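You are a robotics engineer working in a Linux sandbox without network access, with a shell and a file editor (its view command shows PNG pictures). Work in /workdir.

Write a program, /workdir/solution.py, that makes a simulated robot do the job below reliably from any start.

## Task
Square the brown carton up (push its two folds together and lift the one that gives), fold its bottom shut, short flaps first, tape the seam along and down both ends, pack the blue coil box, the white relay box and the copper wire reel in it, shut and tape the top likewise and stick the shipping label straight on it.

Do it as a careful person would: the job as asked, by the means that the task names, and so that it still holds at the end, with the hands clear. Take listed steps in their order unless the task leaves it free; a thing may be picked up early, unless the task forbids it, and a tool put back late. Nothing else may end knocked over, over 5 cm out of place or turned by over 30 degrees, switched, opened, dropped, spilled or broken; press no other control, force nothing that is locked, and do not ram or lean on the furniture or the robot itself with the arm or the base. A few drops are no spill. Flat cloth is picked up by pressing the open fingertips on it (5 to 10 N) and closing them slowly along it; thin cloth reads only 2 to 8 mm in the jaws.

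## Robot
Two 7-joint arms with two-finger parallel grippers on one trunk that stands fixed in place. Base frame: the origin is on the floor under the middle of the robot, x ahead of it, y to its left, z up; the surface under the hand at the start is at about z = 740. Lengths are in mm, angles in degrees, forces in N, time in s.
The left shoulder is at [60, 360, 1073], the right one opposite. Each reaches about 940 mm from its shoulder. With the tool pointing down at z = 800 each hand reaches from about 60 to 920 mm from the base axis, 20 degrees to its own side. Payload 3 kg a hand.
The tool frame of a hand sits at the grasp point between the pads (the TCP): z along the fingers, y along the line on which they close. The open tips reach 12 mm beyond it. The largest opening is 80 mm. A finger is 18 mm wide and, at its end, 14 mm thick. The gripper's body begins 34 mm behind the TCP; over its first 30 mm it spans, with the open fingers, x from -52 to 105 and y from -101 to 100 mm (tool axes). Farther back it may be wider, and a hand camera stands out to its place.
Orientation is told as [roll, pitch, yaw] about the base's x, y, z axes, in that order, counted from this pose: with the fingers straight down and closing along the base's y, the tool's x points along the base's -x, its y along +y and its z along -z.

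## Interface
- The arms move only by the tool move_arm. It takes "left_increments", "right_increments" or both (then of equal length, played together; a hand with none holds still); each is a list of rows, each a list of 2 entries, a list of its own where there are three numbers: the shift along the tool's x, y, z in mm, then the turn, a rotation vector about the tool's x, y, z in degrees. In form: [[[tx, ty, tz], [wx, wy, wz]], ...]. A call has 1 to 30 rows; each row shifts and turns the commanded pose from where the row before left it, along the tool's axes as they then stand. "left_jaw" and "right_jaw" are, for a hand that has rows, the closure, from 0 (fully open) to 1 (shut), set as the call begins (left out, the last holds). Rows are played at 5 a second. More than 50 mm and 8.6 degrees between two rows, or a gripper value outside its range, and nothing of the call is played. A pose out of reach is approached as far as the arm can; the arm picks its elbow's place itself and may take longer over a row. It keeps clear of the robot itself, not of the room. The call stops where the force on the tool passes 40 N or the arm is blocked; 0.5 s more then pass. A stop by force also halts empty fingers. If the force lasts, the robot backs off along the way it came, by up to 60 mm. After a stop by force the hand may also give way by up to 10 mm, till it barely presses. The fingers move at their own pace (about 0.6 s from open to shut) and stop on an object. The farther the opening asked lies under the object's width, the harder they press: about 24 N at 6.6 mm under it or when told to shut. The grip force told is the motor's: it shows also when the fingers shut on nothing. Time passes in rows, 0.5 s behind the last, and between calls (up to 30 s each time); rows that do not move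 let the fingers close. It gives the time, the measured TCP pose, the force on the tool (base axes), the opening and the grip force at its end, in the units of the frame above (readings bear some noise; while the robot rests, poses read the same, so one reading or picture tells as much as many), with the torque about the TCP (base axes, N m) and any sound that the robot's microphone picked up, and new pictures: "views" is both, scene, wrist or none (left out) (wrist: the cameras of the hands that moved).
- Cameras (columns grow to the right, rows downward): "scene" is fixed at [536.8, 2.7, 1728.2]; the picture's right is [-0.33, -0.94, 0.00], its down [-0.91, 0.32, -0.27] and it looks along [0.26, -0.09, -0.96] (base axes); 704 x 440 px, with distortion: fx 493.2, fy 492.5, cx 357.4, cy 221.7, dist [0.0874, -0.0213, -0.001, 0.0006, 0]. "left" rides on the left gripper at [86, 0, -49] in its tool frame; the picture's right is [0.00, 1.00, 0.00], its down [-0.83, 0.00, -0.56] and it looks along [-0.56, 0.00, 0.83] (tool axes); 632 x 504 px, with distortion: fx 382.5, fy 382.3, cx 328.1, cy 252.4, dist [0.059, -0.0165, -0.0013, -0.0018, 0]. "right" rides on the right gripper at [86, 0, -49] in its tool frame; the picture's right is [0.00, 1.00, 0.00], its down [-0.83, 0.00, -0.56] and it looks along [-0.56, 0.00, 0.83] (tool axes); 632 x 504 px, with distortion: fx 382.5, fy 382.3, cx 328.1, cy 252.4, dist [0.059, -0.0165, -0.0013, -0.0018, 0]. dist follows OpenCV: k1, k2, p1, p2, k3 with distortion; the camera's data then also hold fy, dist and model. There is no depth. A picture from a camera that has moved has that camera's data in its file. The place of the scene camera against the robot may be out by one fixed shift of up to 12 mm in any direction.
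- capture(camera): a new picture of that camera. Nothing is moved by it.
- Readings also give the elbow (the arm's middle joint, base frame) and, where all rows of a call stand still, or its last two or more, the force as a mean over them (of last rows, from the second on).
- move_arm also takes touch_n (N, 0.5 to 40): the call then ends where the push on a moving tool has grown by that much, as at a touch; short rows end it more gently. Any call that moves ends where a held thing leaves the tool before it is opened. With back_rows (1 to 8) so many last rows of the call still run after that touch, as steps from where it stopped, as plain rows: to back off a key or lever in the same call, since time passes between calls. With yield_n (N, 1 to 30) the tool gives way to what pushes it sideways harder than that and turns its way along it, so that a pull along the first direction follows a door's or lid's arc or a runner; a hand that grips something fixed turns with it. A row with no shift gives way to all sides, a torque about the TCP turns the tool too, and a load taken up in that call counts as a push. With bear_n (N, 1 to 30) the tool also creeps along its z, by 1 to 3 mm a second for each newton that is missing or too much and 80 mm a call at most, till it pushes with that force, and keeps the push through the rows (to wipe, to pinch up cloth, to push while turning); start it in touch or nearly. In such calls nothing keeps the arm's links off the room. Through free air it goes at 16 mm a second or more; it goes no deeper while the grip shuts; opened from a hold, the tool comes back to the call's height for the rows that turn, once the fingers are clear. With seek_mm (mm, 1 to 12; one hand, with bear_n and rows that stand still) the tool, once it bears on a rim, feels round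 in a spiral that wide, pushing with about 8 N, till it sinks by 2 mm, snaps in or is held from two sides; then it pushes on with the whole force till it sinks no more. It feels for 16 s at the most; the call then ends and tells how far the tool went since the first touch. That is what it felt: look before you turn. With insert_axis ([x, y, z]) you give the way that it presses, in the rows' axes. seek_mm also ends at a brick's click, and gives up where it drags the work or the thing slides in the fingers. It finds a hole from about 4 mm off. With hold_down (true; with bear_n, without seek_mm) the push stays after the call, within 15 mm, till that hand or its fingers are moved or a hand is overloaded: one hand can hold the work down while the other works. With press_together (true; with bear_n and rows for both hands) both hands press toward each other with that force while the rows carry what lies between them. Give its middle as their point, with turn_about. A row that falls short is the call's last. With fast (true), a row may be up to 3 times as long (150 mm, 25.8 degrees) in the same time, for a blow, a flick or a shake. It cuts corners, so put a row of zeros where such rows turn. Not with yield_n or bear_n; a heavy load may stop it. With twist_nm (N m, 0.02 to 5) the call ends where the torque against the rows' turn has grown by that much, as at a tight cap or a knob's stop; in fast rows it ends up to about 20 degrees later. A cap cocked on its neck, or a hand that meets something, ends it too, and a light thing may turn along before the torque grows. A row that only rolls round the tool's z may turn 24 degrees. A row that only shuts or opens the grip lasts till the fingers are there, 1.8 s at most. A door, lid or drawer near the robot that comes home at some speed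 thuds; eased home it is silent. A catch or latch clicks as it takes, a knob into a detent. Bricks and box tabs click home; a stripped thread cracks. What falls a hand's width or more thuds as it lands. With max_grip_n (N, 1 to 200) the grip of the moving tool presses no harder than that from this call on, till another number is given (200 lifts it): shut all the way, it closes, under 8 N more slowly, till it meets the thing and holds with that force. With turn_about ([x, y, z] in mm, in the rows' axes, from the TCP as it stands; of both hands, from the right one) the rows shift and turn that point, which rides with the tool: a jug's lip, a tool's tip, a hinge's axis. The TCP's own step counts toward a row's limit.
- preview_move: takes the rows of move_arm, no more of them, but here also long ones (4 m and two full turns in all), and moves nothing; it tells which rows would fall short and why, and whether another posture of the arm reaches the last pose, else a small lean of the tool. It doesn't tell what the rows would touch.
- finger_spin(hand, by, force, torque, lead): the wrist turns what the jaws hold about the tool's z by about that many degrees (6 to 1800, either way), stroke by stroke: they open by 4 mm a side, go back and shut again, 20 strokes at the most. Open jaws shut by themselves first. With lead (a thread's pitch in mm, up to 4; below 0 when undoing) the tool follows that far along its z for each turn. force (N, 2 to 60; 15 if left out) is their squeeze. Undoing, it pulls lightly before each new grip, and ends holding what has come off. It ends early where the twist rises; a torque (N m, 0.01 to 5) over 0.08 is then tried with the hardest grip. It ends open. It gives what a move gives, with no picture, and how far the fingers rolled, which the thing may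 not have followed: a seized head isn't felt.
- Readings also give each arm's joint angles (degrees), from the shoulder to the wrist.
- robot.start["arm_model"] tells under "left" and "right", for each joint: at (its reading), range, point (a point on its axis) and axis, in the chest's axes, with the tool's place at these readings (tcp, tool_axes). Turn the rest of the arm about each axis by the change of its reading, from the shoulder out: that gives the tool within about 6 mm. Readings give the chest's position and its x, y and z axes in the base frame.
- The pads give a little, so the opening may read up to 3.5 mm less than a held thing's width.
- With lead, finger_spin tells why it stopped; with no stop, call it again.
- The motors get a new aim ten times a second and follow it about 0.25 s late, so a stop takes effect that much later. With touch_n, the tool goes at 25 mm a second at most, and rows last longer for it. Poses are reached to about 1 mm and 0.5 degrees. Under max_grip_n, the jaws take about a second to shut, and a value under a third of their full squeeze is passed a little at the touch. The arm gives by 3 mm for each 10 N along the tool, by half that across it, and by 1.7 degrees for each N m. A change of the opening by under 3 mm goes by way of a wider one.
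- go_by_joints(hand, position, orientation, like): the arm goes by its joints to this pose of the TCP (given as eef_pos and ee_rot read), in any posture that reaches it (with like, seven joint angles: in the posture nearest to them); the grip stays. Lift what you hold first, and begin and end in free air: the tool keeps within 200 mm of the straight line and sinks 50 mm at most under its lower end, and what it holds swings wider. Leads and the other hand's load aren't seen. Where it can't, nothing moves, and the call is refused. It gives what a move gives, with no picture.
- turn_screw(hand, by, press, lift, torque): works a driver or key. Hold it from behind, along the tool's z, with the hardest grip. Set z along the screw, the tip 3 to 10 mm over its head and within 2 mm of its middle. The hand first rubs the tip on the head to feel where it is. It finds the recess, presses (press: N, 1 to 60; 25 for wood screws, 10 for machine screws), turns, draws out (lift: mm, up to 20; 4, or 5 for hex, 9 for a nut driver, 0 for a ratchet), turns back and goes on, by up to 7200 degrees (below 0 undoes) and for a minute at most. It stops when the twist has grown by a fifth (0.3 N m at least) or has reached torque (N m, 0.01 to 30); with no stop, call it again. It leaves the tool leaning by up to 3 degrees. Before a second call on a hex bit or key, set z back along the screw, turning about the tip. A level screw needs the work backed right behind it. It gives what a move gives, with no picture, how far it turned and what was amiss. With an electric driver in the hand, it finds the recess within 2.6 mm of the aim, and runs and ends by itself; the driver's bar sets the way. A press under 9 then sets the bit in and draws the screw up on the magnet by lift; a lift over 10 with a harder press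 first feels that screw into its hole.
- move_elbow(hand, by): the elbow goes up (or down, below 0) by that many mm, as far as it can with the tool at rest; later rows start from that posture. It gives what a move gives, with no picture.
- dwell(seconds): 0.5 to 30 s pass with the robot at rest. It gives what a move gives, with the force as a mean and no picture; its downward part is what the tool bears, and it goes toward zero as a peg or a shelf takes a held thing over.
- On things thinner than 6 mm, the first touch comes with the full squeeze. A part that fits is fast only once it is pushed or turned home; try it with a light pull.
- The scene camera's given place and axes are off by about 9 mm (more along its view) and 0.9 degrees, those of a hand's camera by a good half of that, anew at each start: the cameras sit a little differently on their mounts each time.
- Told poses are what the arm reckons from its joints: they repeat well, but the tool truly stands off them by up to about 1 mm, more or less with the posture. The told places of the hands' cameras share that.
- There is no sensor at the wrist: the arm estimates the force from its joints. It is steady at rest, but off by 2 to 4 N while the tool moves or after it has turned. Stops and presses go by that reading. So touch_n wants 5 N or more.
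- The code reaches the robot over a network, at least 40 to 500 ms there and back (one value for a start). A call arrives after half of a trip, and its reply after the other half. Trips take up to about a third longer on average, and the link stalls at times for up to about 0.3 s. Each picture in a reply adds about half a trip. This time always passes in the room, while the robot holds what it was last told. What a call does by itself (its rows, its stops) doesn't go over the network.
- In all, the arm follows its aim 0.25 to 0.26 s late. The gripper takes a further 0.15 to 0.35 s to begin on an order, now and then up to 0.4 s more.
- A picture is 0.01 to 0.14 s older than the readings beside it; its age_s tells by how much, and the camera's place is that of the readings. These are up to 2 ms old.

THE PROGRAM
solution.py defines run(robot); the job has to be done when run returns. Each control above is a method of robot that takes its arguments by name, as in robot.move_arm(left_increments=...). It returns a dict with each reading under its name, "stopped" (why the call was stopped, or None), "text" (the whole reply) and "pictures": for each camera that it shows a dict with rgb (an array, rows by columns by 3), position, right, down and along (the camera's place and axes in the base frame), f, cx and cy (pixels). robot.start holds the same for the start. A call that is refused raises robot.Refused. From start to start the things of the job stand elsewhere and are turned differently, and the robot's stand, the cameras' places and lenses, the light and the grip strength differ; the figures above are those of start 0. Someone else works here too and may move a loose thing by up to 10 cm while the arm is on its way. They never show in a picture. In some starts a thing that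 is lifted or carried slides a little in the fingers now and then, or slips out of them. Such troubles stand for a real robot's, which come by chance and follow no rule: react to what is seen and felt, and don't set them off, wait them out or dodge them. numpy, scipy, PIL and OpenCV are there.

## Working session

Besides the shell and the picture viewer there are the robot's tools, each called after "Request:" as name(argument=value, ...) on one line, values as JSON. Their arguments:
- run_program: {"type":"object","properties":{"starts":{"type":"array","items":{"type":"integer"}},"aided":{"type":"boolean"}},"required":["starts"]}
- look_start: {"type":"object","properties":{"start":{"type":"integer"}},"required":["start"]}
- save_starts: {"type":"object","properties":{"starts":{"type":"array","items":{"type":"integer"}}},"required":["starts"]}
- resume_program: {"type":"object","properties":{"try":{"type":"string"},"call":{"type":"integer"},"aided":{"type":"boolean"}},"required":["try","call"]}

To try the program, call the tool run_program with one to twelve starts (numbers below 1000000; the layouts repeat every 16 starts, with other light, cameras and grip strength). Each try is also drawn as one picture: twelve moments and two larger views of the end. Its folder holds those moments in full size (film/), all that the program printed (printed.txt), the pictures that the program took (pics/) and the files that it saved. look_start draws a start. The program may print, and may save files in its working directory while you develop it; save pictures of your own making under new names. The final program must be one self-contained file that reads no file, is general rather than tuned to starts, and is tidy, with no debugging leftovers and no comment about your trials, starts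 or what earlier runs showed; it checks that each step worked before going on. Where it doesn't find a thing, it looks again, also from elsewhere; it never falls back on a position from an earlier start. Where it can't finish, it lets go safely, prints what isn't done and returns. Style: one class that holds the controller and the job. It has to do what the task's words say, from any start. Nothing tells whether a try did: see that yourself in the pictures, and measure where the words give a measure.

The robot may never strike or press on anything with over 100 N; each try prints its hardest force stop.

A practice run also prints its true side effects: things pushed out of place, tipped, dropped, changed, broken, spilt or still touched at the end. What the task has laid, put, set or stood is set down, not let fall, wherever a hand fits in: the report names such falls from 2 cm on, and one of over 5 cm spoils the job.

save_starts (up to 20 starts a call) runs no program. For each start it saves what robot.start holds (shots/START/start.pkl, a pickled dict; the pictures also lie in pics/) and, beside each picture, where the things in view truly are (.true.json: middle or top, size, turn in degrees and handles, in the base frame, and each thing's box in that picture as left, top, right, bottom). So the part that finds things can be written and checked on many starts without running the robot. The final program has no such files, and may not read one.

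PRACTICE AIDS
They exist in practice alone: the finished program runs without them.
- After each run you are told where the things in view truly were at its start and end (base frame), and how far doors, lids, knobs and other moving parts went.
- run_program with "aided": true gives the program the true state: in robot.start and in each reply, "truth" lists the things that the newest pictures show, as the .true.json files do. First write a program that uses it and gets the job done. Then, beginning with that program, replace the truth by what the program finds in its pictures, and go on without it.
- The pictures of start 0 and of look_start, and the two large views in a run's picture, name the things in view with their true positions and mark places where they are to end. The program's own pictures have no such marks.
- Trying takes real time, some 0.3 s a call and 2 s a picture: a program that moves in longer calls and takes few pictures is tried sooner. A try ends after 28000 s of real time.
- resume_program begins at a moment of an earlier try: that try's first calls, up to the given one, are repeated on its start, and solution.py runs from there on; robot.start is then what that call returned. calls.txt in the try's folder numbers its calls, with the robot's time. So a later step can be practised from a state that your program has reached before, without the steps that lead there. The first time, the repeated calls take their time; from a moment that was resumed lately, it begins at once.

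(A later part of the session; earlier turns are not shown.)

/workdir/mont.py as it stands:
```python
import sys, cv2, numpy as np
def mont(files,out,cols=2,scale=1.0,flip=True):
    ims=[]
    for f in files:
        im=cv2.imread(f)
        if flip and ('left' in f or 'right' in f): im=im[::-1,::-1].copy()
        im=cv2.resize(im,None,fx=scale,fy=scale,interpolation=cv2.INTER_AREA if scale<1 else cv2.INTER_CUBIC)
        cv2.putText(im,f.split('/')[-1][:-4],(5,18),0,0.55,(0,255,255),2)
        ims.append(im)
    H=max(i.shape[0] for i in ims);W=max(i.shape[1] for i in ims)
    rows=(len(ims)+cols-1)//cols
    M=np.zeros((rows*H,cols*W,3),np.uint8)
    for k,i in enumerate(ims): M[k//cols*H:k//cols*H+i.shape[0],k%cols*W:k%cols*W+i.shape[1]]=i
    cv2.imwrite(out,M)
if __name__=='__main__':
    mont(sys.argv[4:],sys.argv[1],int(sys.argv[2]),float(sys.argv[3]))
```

```bash
cd /workdir; ls; cat dev.py; echo ------; cat solution.py
```

```text
__pycache__
dev.py
kin.py
last.sh
layouts.py
m.sh
mont.py
pics
runs
shots
solution.py
start0
t.py
tools_sheet.py
vis.py
import numpy as np, time, os, pickle
from scipy.spatial.transform import Rotation as Rot
np.set_printoptions(precision=1,suppress=True,linewidth=200)
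R0=np.diag([-1.,1.,-1.])
X,Y,Z=np.eye(3)
def V(*a): return np.array(a,float)
def unit(v): v=np.array(v,float); return v/np.linalg.norm(v)
def rot(rpy): return Rot.from_euler('xyz',rpy,degrees=True).as_matrix()@R0
def turn(ax,deg): return Rot.from_rotvec(unit(ax)*np.radians(deg)).as_matrix()
def frame(z,x):
    z=unit(z); x=unit(np.array(x,float)-z*(np.array(x,float)@z)); return np.array([x,np.cross(z,x),z]).T
def look(cam, target, up=(0,0,1)):
    al=unit(np.array(target,float)-cam)
    u=np.array(up,float); d=unit(-(u-al*(u@al))); r=np.cross(d,al)
    C=np.array([[0,1,0],[-.8262,0,-.5633],[-.5633,0,.8262]]).T
    R=Rot.from_matrix(np.array([r,d,al]).T@np.linalg.inv(C)).as_matrix()
    return np.array(cam)-R@np.array([86,0,-49.]),R
class J:
    def __init__(s,robot):
        s.r=robot; s.last=robot.start; s.truth={}; s.cmd={h:s.pose(h) for h in('left','right')}; s.note(s.last)
    def pose(s,h): return np.array(s.last[h+'_eef_pos']),rot(s.last[h+'_ee_rot'])
    def F(s,h): return np.array(s.last[h+'_wrist_force'])
    def note(s,r):
        for t in r.get('truth') or []: s.truth[t['name']]=t
    def rows(s,start,path,step,deg,counts=None):
        p0,Ra=start; rows=[]; ns=[]
        for k,(p,R) in enumerate(path):
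            p=np.array(p,float); rv=Rot.from_matrix(Ra.T@R).as_rotvec()
            n=int(max(np.linalg.norm(p-p0)/step,np.degrees(np.linalg.norm(rv))/deg)+1-1e-6) or 1
            if counts: n=counts[k]
            ns.append(n); Rc=Ra
            for i in range(n):
                rows.append([[float(v) for v in Rc.T@(p-p0)/n],[float(v) for v in np.degrees(rv)/n]])
                Rc=Rc@Rot.from_rotvec(rv/n).as_matrix()
            p0,Ra=p,R
        return rows,ns
    def move(s,left=None,right=None,step=40,deg=8,views=None,base='cmd',hold=0,tag='',**k):
        paths={h:([p] if isinstance(p,tuple) else p) for h,p in(('left',left),('right',right)) if p is not None}
        st={h:(s.pose(h) if base=='meas' else s.cmd[h]) for h in paths}
        rs={h:s.rows(st[h],paths[h],step,deg) for h in paths}
        if len(paths)==2 and len(paths['left'])==len(paths['right']):
            c=[max(a,b) for a,b in zip(rs['left'][1],rs['right'][1])]
            rs={h:s.rows(st[h],paths[h],step,deg,c) for h in paths}
        n=max(len(r[0]) for r in rs.values())+hold
        rs={h:r[0]+[[[0,0,0],[0,0,0]]]*(n-len(r[0])) for h,r in rs.items()}
        t=time.time()
        for h in paths:
            m=min(reach(h,*p) for p in paths[h])
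            if m<12: print('   !! reach margin',h,round(m))
        for i in range(0,n,30):
            kw=dict(k)
            if views and i+30>=n: kw['views']=views
            s.last=s.r.move_arm(**{h+'_increments':r[i:i+30] for h,r in rs.items()},**kw); s.note(s.last)
            if s.last['stopped'] or any('out of reach' in k for k in s.last): break
        for h in paths:
            s.cmd[h]=(np.array(paths[h][-1][0],float),paths[h][-1][1])
            p,R=s.pose(h)
            print('%.1f'%s.last['time_s'],tag,h[0],'at',p,'err',p-s.cmd[h][0],'%.1f'%np.degrees(Rot.from_matrix(R.T@s.cmd[h][1]).magnitude()),'F',s.F(h),'w',s.last[h+'_gripper_width'],(s.last['stopped'] or '')[:110],s.extra())
            if s.last['stopped'] or any('out of reach' in k for k in s.last) or any(q in k for q in('bear_n','yield_n','press_together')): s.cmd[h]=s.pose(h)
        return s.last
    def extra(s):
        return {k[:60]:str(v)[:100] for k,v in s.last.items() if not k.startswith('stop') and not any(k.endswith(e) for e in('mean force','eef_pos','ee_rot','wrist_force','wrist_torque','gripper_width','gripper_force','joint angles','elbow','time_s','chest position','chest axes','stopped','text','truth','pictures','z of'))} or ''
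    def snap(s,c='scene'):
        r=s.r.capture(camera=c); s.note(r); return r
    def angles(s):
        o=[]
        for t in s.last.get('truth') or []:
            n=t['name'].replace('brown carton','').strip()
            if 'now' in t: o.append(''.join(w[0] for w in n.split())+'=%d'%t['now'])
            elif n=='': o.append('C%s y%d t%d'%(t['centre'],t['yaw'],t['tilt']))
        print('   ',' '.join(sorted(o)))

    def grip(s,rows=4,**k):
        z=[[[0,0,0],[0,0,0]]]*rows
        kw={h+'_increments':z for h in('left','right') if h+'_jaw' in k}
        s.last=s.r.move_arm(**kw,**k); s.note(s.last)
        print('%.1f'%s.last['time_s'],'grip',k,s.last['left_gripper_width'],s.last['right_gripper_width'],s.F('left'),s.F('right'),s.extra())
    def wait(s,t):
        s.last=s.r.dwell(seconds=t); s.note(s.last)
    def joints(s,h,p,R,like=None):
        rpy=Rot.from_matrix(R@R0).as_euler('xyz',degrees=True)
        k={} if like is None else {'like':[float(v) for v in like]}
        s.last=s.r.go_by_joints(hand=h,position=[float(v) for v in p],orientation=[float(v) for v in rpy],**k); s.note(s.last)
        s.cmd[h]=s.pose(h)
        print('%.1f'%s.last['time_s'],'joints',h[0],s.pose(h)[0],s.last[h+'_joint angles'],s.last['stopped'] or '',s.extra())
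    def q(s):
        print('    q',s.last['left_joint angles'],s.last['right_joint angles'])
def tip(p,R,off=(0,0,12)): return (np.array(p,float)-R@np.array(off,float),R)
import builtins, sys
_log=open('log.txt','w') if os.path.basename(os.path.dirname(os.getcwd()))=='runs' else None
def print(*a,**k):
    builtins.print(*a,**k,file=_log or sys.stdout,flush=True)
def axes(az): a=np.radians(az); u=V(np.cos(a),np.sin(a),0); return u,np.cross(Z,u)
def sqpose(P,az,half,phi,tau=42):
    s,w=axes(az); d=turn(w,-phi)@-Z; t=np.radians(tau)
    return {h:tip(P+g*w*half,frame(-g*w*np.sin(t)+d*np.cos(t),g*w),(-9,0,12)) for h,g in(('left',1),('right',-1))}
def both(ps): return {h:[p[h] for p in ps] for h in('left','right')}
def flap_pose(H,e,a,r,t,gap=0):
    a=np.radians(a); t=np.radians(t); d=Z*np.cos(a)-e*np.sin(a); n=e*np.cos(a)+Z*np.sin(a)
    R=frame(-Z*np.cos(t)-e*np.sin(t),e)
    return tip(H+d*r+n*(3.5+gap),R,(9 if n@R[:,0]<0 else -9,0,12))
def centre(j):
    T={t['name']:t for t in j.last.get('truth') or []} or j.truth
    c=T['brown carton']; s,w=axes(c['yaw']); C=V(*c['centre'][:2],0)
    th=np.radians(j.truth['brown carton left wall']['now'])
    return C+w*76.75+s*75/np.tan(th),c['yaw']
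def pad(P,R,n=Z,g=0):
    "pose whose fingertip block touches the plane (normal n) at P"
    l=R.T@n; hy=g/2+14
    sup=np.array([-np.clip(l[0]*8,-1,1)*9,-np.clip(l[1]*8,-1,1)*hy,12])
    corner=np.array([-np.sign(l[0])*9,-np.sign(l[1])*hy,12])
    p=np.array(P,float)-R@sup
    return p-n*((p+R@corner-P)@n),R

def reach(h,p,R):
    z=R[:,2]; v=np.array(p)-210*z-V(60,360 if h=='left' else -360,1073); a=v@z
    return 719-np.hypot(a,np.linalg.norm(v-a*z)-88)
def gun(P,az,g):
    u,w=axes(az); g=np.radians(g); f=u*np.cos(g)-Z*np.sin(g); n=u*np.sin(g)+Z*np.cos(g)
    return P-178*f+36*n,frame(w,-f)
def gunstate(j):
    g=[t for t in j.last.get('truth') or [] if 'gun' in t['name']]
    if g:
        p,R=j.pose('right'); print('    gun in hand',R.T@(V(*g[0]['centre'])-p),g[0]['yaw'],g[0]['tilt'])
    o=[{k:v for k,v in t.items() if k!='box'} for t in j.last.get('truth') or [] if 'tape' in t['name'] and 'gun' not in t['name'] and 'mask' not in t['name']]
    if o: print(o)
def roll(T,az,a,h,b,g,F):
    "roller touching surface point (a,h) whose outward normal is b deg from up toward +s, with force F"
    s,w=axes(az); b=np.radians(b); N=s*np.sin(b)+Z*np.cos(b); n=s*np.sin(np.radians(g))+Z*np.cos(np.radians(g))
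    return gun(T+s*a+Z*h+N*12-F*(0.4*N+1.0*n*(n@N)),az,g)
def flap2(H,e,a,r,t,gap=0,side=0):
    ar=np.radians(a); tr=np.radians(t); d=Z*np.cos(ar)-e*np.sin(ar); n=e*np.cos(ar)+Z*np.sin(ar)
    R=frame(-Z*np.cos(tr)-e*np.sin(tr),e)
    if a<-t: return tip(H+d*76+n*3.5+R[:,2]*(76-r)+e*(gap+2),R,(-9,0,12))
    return tip(H+d*r+n*(3.5+gap),R,(9 if n@R[:,0]<0 else -9,0,12))
def mid(j):
    f=j.truth['brown carton']; b=j.truth['brown carton back wall']
    return V(*(V(*f['centre'])+b['centre'])[:2]/2,0),(f['yaw']+90)%180-90
------
import sys; sys.path.insert(0,'/workdir')
from dev import *
from dev import print
def run(robot):
    j=J(robot); T=V(692.5,-124,844.75); s,w=axes(-30)
    def H(d,t): t=np.radians(t); return frame(-d*np.cos(t)-Z*np.sin(t),np.cross(d,Z))
    def lab(): print('   ',[(V(*t['centre'])-T)@np.array([s,w,Z]).T for t in j.last.get('truth') or [] if t['name']=='shipping label'],[(t['yaw'],t['tilt']) for t in j.last.get('truth') or [] if t['name']=='shipping label'])
    R=H(-s,45); E=T+w*38+s*25
    def A(b,k=0): b=np.radians(b); return tip(E-s*82*np.cos(b)+Z*(82*np.sin(b)+k),R)
    j.move(left=[A(53,50),A(53,8)],step=30,views='both'); lab(); j.q()
    j.move(left=[A(53,-2),A(45,-2),A(35,-2)],step=8,hold=1,views='both'); lab()
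    j.move(left=[A(25,-2),A(15,-1),A(9)],step=8,hold=1,views='both'); lab(); j.q()
    Rr=frame(-Z*np.cos(.35)-s*np.sin(.35),s)
    def D(a,h): return tip(T+w*38+s*a+Z*h,Rr,(9,0,12))
    j.move(right=[D(10,100),D(10,25)],right_jaw=1-16/80,views='wrist'); j.q()
    j.move(right=D(10,-4),step=8,hold=2,views='both'); lab()
    j.move(left=A(9,6),left_jaw=1-14/80,hold=4,views='both'); lab()
    p,_=j.cmd['left']
    j.move(left=(p-s*15,R),step=5,views='both'); lab()
    j.move(left=(p-s*40,R),step=8,views='both'); lab()
    j.move(left=(p-s*60+Z*80+w*100,R),views='scene'); lab()
    for a in(-15,-40,-65):
        j.move(right=[D(a+25,15),D(a,15),D(a,-4)],step=10,hold=2)
    j.move(right=[D(-65,30),D(-65,110)],views='both'); lab()
    j.move(right=(V(520,-560,1050),rot([0,0,0])),left=(V(600,200,1050),rot([0,0,0])),views='scene'); lab()
```

```bash
cd /workdir; ls runs; cat last.sh m.sh
```

```text
002_start0
003_start0
004_start11
005_start11
006_start11
007_start11
008_start11
009_start11
010_start0
010_start11
011_start11
012_start9
013_start9
014_start9
015_start9
016_start9
017_start9
018_start9
019_start9
020_start9
021_start9
022_start9
023_start9
024_start9
025_start9
026_start9
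027_start9
028_start9
029_start9
030_start9
031_start9
032_start9
033_start9
034_start9
035_start9
036_start9
037_start9
038_start9
039_start9
040_start9
041_start9
042_start9
043_start9
044_start9
045_start9
#!/bin/bash
d=$(ls -d /workdir/runs/*/ | tail -1); echo $d; cut -c1-${1:-220} $d/log.txt; tail -8 $d/printed.txt | cut -c1-300; ls $d/pics | grep png | tr '\n' ' '
#!/bin/bash
# montage of the last run: m.sh cols scale [names or count]
d=$(ls -d /workdir/runs/*/ | tail -1); c=$1; s=$2; shift; shift
rm -f /workdir/pics/a.png
if [ $# -eq 0 ]; then f=$(ls $d/pics/*.png | grep -v /000_); else f=""; for n in "$@"; do f="$f $(ls $d/pics/*$n*.png | grep -v /000_)"; done; fi
python3 /workdir/mont.py /workdir/pics/a.png $c $s $f
```

Request:
resume_program(try="045_start9", call=273, aided=true)

```text
start 9: the program ran to its end; ended at 620 s after 14 calls; force stops 1, the hardest at 40 N; side effects: none; picture: runs/046_start9/film.png
truly, at the start (base frame, mm): brown carton middle [694.0, -136.0, 742.0], turned -81.0 degrees; blue coil box middle [724.0, 60.0, 758.0], turned -120.0 degrees; brown carton inside top [650.0, -143.0, 818.0], turned -81.0 degrees; white relay box middle [668.0, 259.0, 757.0], turned 141.0 degrees; copper wire reel middle [762.0, 212.0, 760.0], turned -32.0 degrees; shipping label middle [864.0, 142.0, 815.0], turned -114.0 degrees; brown carton left bottom flap middle [604.0, -115.0, 748.0], turned to 0.0 degrees (shut 90.0, open 0.0); brown carton front bottom flap middle [606.0, -150.0, 742.0], turned to 0.0 degrees (shut 90.0, open 0.0); brown carton back bottom flap middle [629.0, -298.0, 751.0], turned to 0.0 degrees (shut 90.0, open 0.0); brown carton left wall middle [688.0, -101.0, 748.0], turned to 2.0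 degrees (shut 90.0, open 0.0); masking tape middle [790.0, 355.0, 752.0], turned -90.0 degrees; brown carton back wall middle [717.0, -284.0, 751.0], turned to 178.0 degrees (shut 90.0, open 0.0); label feeder middle [894.0, 129.0, 777.0], turned -114.0 degrees; brown carton left top flap middle [772.0, -88.0, 748.0], turned to 0.0 degrees (shut 90.0, open 0.0); brown carton front top flap middle [781.0, -122.0, 742.0], turned to 0.0 degrees (shut 90.0, open 0.0); brown carton back top flap middle [805.0, -270.0, 751.0], turned to 0.0 degrees (shut 90.0, open 0.0)
truly, at the end (base frame, mm): brown carton middle [656.0, -190.0, 792.0], turned 150.0 degrees; shipping label middle [686.0, -77.0, 845.0], turned -120.0 degrees; brown carton right top flap middle [628.0, -84.0, 839.0], turned to 89.9 degrees (shut 90.0, open 0.0); brown carton back top flap middle [707.0, -87.0, 843.0], turned to 90.2 degrees (shut 90.0, open 0.0); brown carton right wall middle [594.0, -67.0, 792.0], turned to 87.4 degrees (shut 90.0, open 0.0); brown carton back wall middle [726.0, -54.0, 792.0], turned to 92.6 degrees (shut 90.0, open 0.0); masking tape middle [790.0, 355.0, 752.0], turned -90.0 degrees; red tape gun middle [760.0, -507.0, 769.0], turned -8.0 degrees; label feeder middle [894.0, 129.0, 777.0], turned -114.0 degrees; brown carton right bottom flap middle [628.0, -84.0, 745.0], turned to 89.7 degrees (shut 90.0, open 0.0); brown carton front top flap middle [675.0, -157.0, 843.0], turned to 90.2 degrees (shut 90.0, open 0.0); brown carton left top flap middle [754.0, -160.0, 839.0], turned to 89.9 degrees (shut 90.0, open 0.0)
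truly, parts that move: brown carton left bottom flap turns from 90 (shut) to 0 (open) degrees: 0 at the start, 0 to 0 on the way, 0 at the end; brown carton front bottom flap turns from 90 (shut) to 0 (open) degrees: 0 at the start, 0 to 90 on the way, 90 at the end; brown carton back bottom flap turns from 90 (shut) to 0 (open) degrees: 0 at the start, 0 to 90 on the way, 90 at the end; brown carton left wall turns from 90 (shut) to 0 (open) degrees: 2 at the start, 2 to 87.4 on the way, 87.4 at the end; brown carton back wall turns from 90 (shut) to 0 (open) degrees: 178 at the start, 92.6 to 178 on the way, 92.6 at the end; brown carton left top flap turns from 90 (shut) to 0 (open) degrees: 0 at the start, 0 to 90 on the way, 89.9 at the end; brown carton front top flap turns from 90 (shut) to 0 (open) degrees: 0 at the start, 0 to 90.3 on the way, 90.2 at the end; brown carton back top flap turns from 90 (shut) to 0 (open) degrees: 0 at the start, 0 to 90.3 on the way, 90.2 at the end
```

```bash
cd /workdir; ./last.sh 260; ./m.sh 4 0.5
```

```text
/workdir/runs/046_start9/
588.3  l at [683.2 -74.2 927.9] err [0.1 0.5 1.2] 0.2 F [-2.2 -1.6 -1.6] w 0.4  
    [array([-3.6, 37.2, 48.2])] [(-120.0, 53)]
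    q [-9.5, 51.6, 49.8, 95.9, -102.2, 23.5, -16.3] [-81.4, -12.1, 56.0, 129.5, 11.8, 57.6, -32.1]
590.5  l at [668.1 -65.9 899.2] err [ 0.5 -0.1  0.9] 0.1 F [-3.1 -1.6 -0.6] w 0.4  
    [array([-12.5,  36.7,  29.2])] [(-120.0, 35)]
592.5  l at [656.1 -59.5 867.7] err [ 0.4 -0.6  1.6] 0.2 F [-1.1 -4.7 -1.3] w 0.4  
    [array([-20.6,  36.6,  13.2])] [(-120.0, 1)]
    q [-9.1, 53.5, 46.8, 99.4, -116.7, 22.7, -2.3] [-81.4, -12.1, 56.0, 129.5, 11.7, 57.6, -32.1]
597.7  r at [719.9 -94.5 903.6] err [ 3.5 -0.6 19.5] 1.2 F [4.1 2.8 4.4] w 15.9 stopped in row 21 (right hand): the force on the tool passed its limit at 40 N (the readings are from after th 
    q [-9.3, 53.4, 46.8, 99.8, -117.9, 22.7, -1.1] [-14.3, 63.9, 55.9, 66.5, -30.9, 81.7, -116.4]
600.2  r at [717.2 -93.6 860. ] err [0.8 0.3 4.9] 0.6 F [ 0.5  2.7 12.6] w 15.9  
    [array([-22.4,  37.9,  12.2])] [(-120.0, 0)]
602.0  l at [654.8 -57.9 869.5] err [-0.9  1.  -2.6] 0.3 F [-4.3 -3.  -2.1] w 14.4  
    [array([-25.5,  37.2,  11.2])] [(-120.0, 4)]
603.4  l at [642.4 -50.5 870.1] err [-0.3  0.9 -2. ] 0.3 F [-3.3 -1.2 -1.6] w 14.4  
    [array([-28.3,  38. ,   7.2])] [(-120.0, 4)]
605.2  l at [620.6 -38.  869.8] err [-0.4  0.9 -2.3] 0.3 F [-2.5 -2.4 -2.4] w 14.4  
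    [array([-29.1,  37.5,   1.2])] [(-120.0, 4)]
606.7  l at [653.7  59.2 949.3] err [-0.   1.5 -2.8] 0.4 F [-3.7 -1.2 -1.6] w 14.4  
    [array([-29.1,  37.5,   1.2])] [(-120.0, 4)]
609.2  r at [694.8 -80.9 860. ] err [0.  0.5 4.9] 0.6 F [-0.2  1.5 14.6] w 15.9  
611.7  r at [673.4 -68.2 859.9] err [0.3 0.7 4.8] 0.6 F [ 0.3  1.3 15. ] w 16.3  
614.1  r at [652.  -56.1 860. ] err [0.5 0.3 4.9] 0.6 F [-0.9  1.6 17.3] w 15.9  
615.5  r at [651.8 -56.6 968.7] err [ 0.3 -0.2 -0.4] 0.7 F [3.6 3.6 4.1] w 15.9  
    [array([-29.1,  37.5,   0.2])] [(-120.0, 0)]
620.2  l at [ 600.5  200.8 1047.5] err [ 0.5  0.8 -2.5] 0.5 F [ 1.7  0.8 -0.9] w 14.4  
620.2  r at [ 517.6 -558.6 1049.2] err [-2.4  1.4 -0.8] 0.7 F [2.2 2.1 0.4] w 15.9  
    [array([-29.1,  37.5,   0.2])] [(-120.0, 0)]
352_left.png 352_scene.png 353_left.png 353_scene.png 354_left.png 354_scene.png 355_left.png 355_scene.png 356_right.png 357_right.png 357_scene.png 358_left.png 358_scene.png 359_left.png 359_scene.png 360_left.png 360_scene.png 361_scene.png 365_right.png 365_scene.png 366_scene.png 
```

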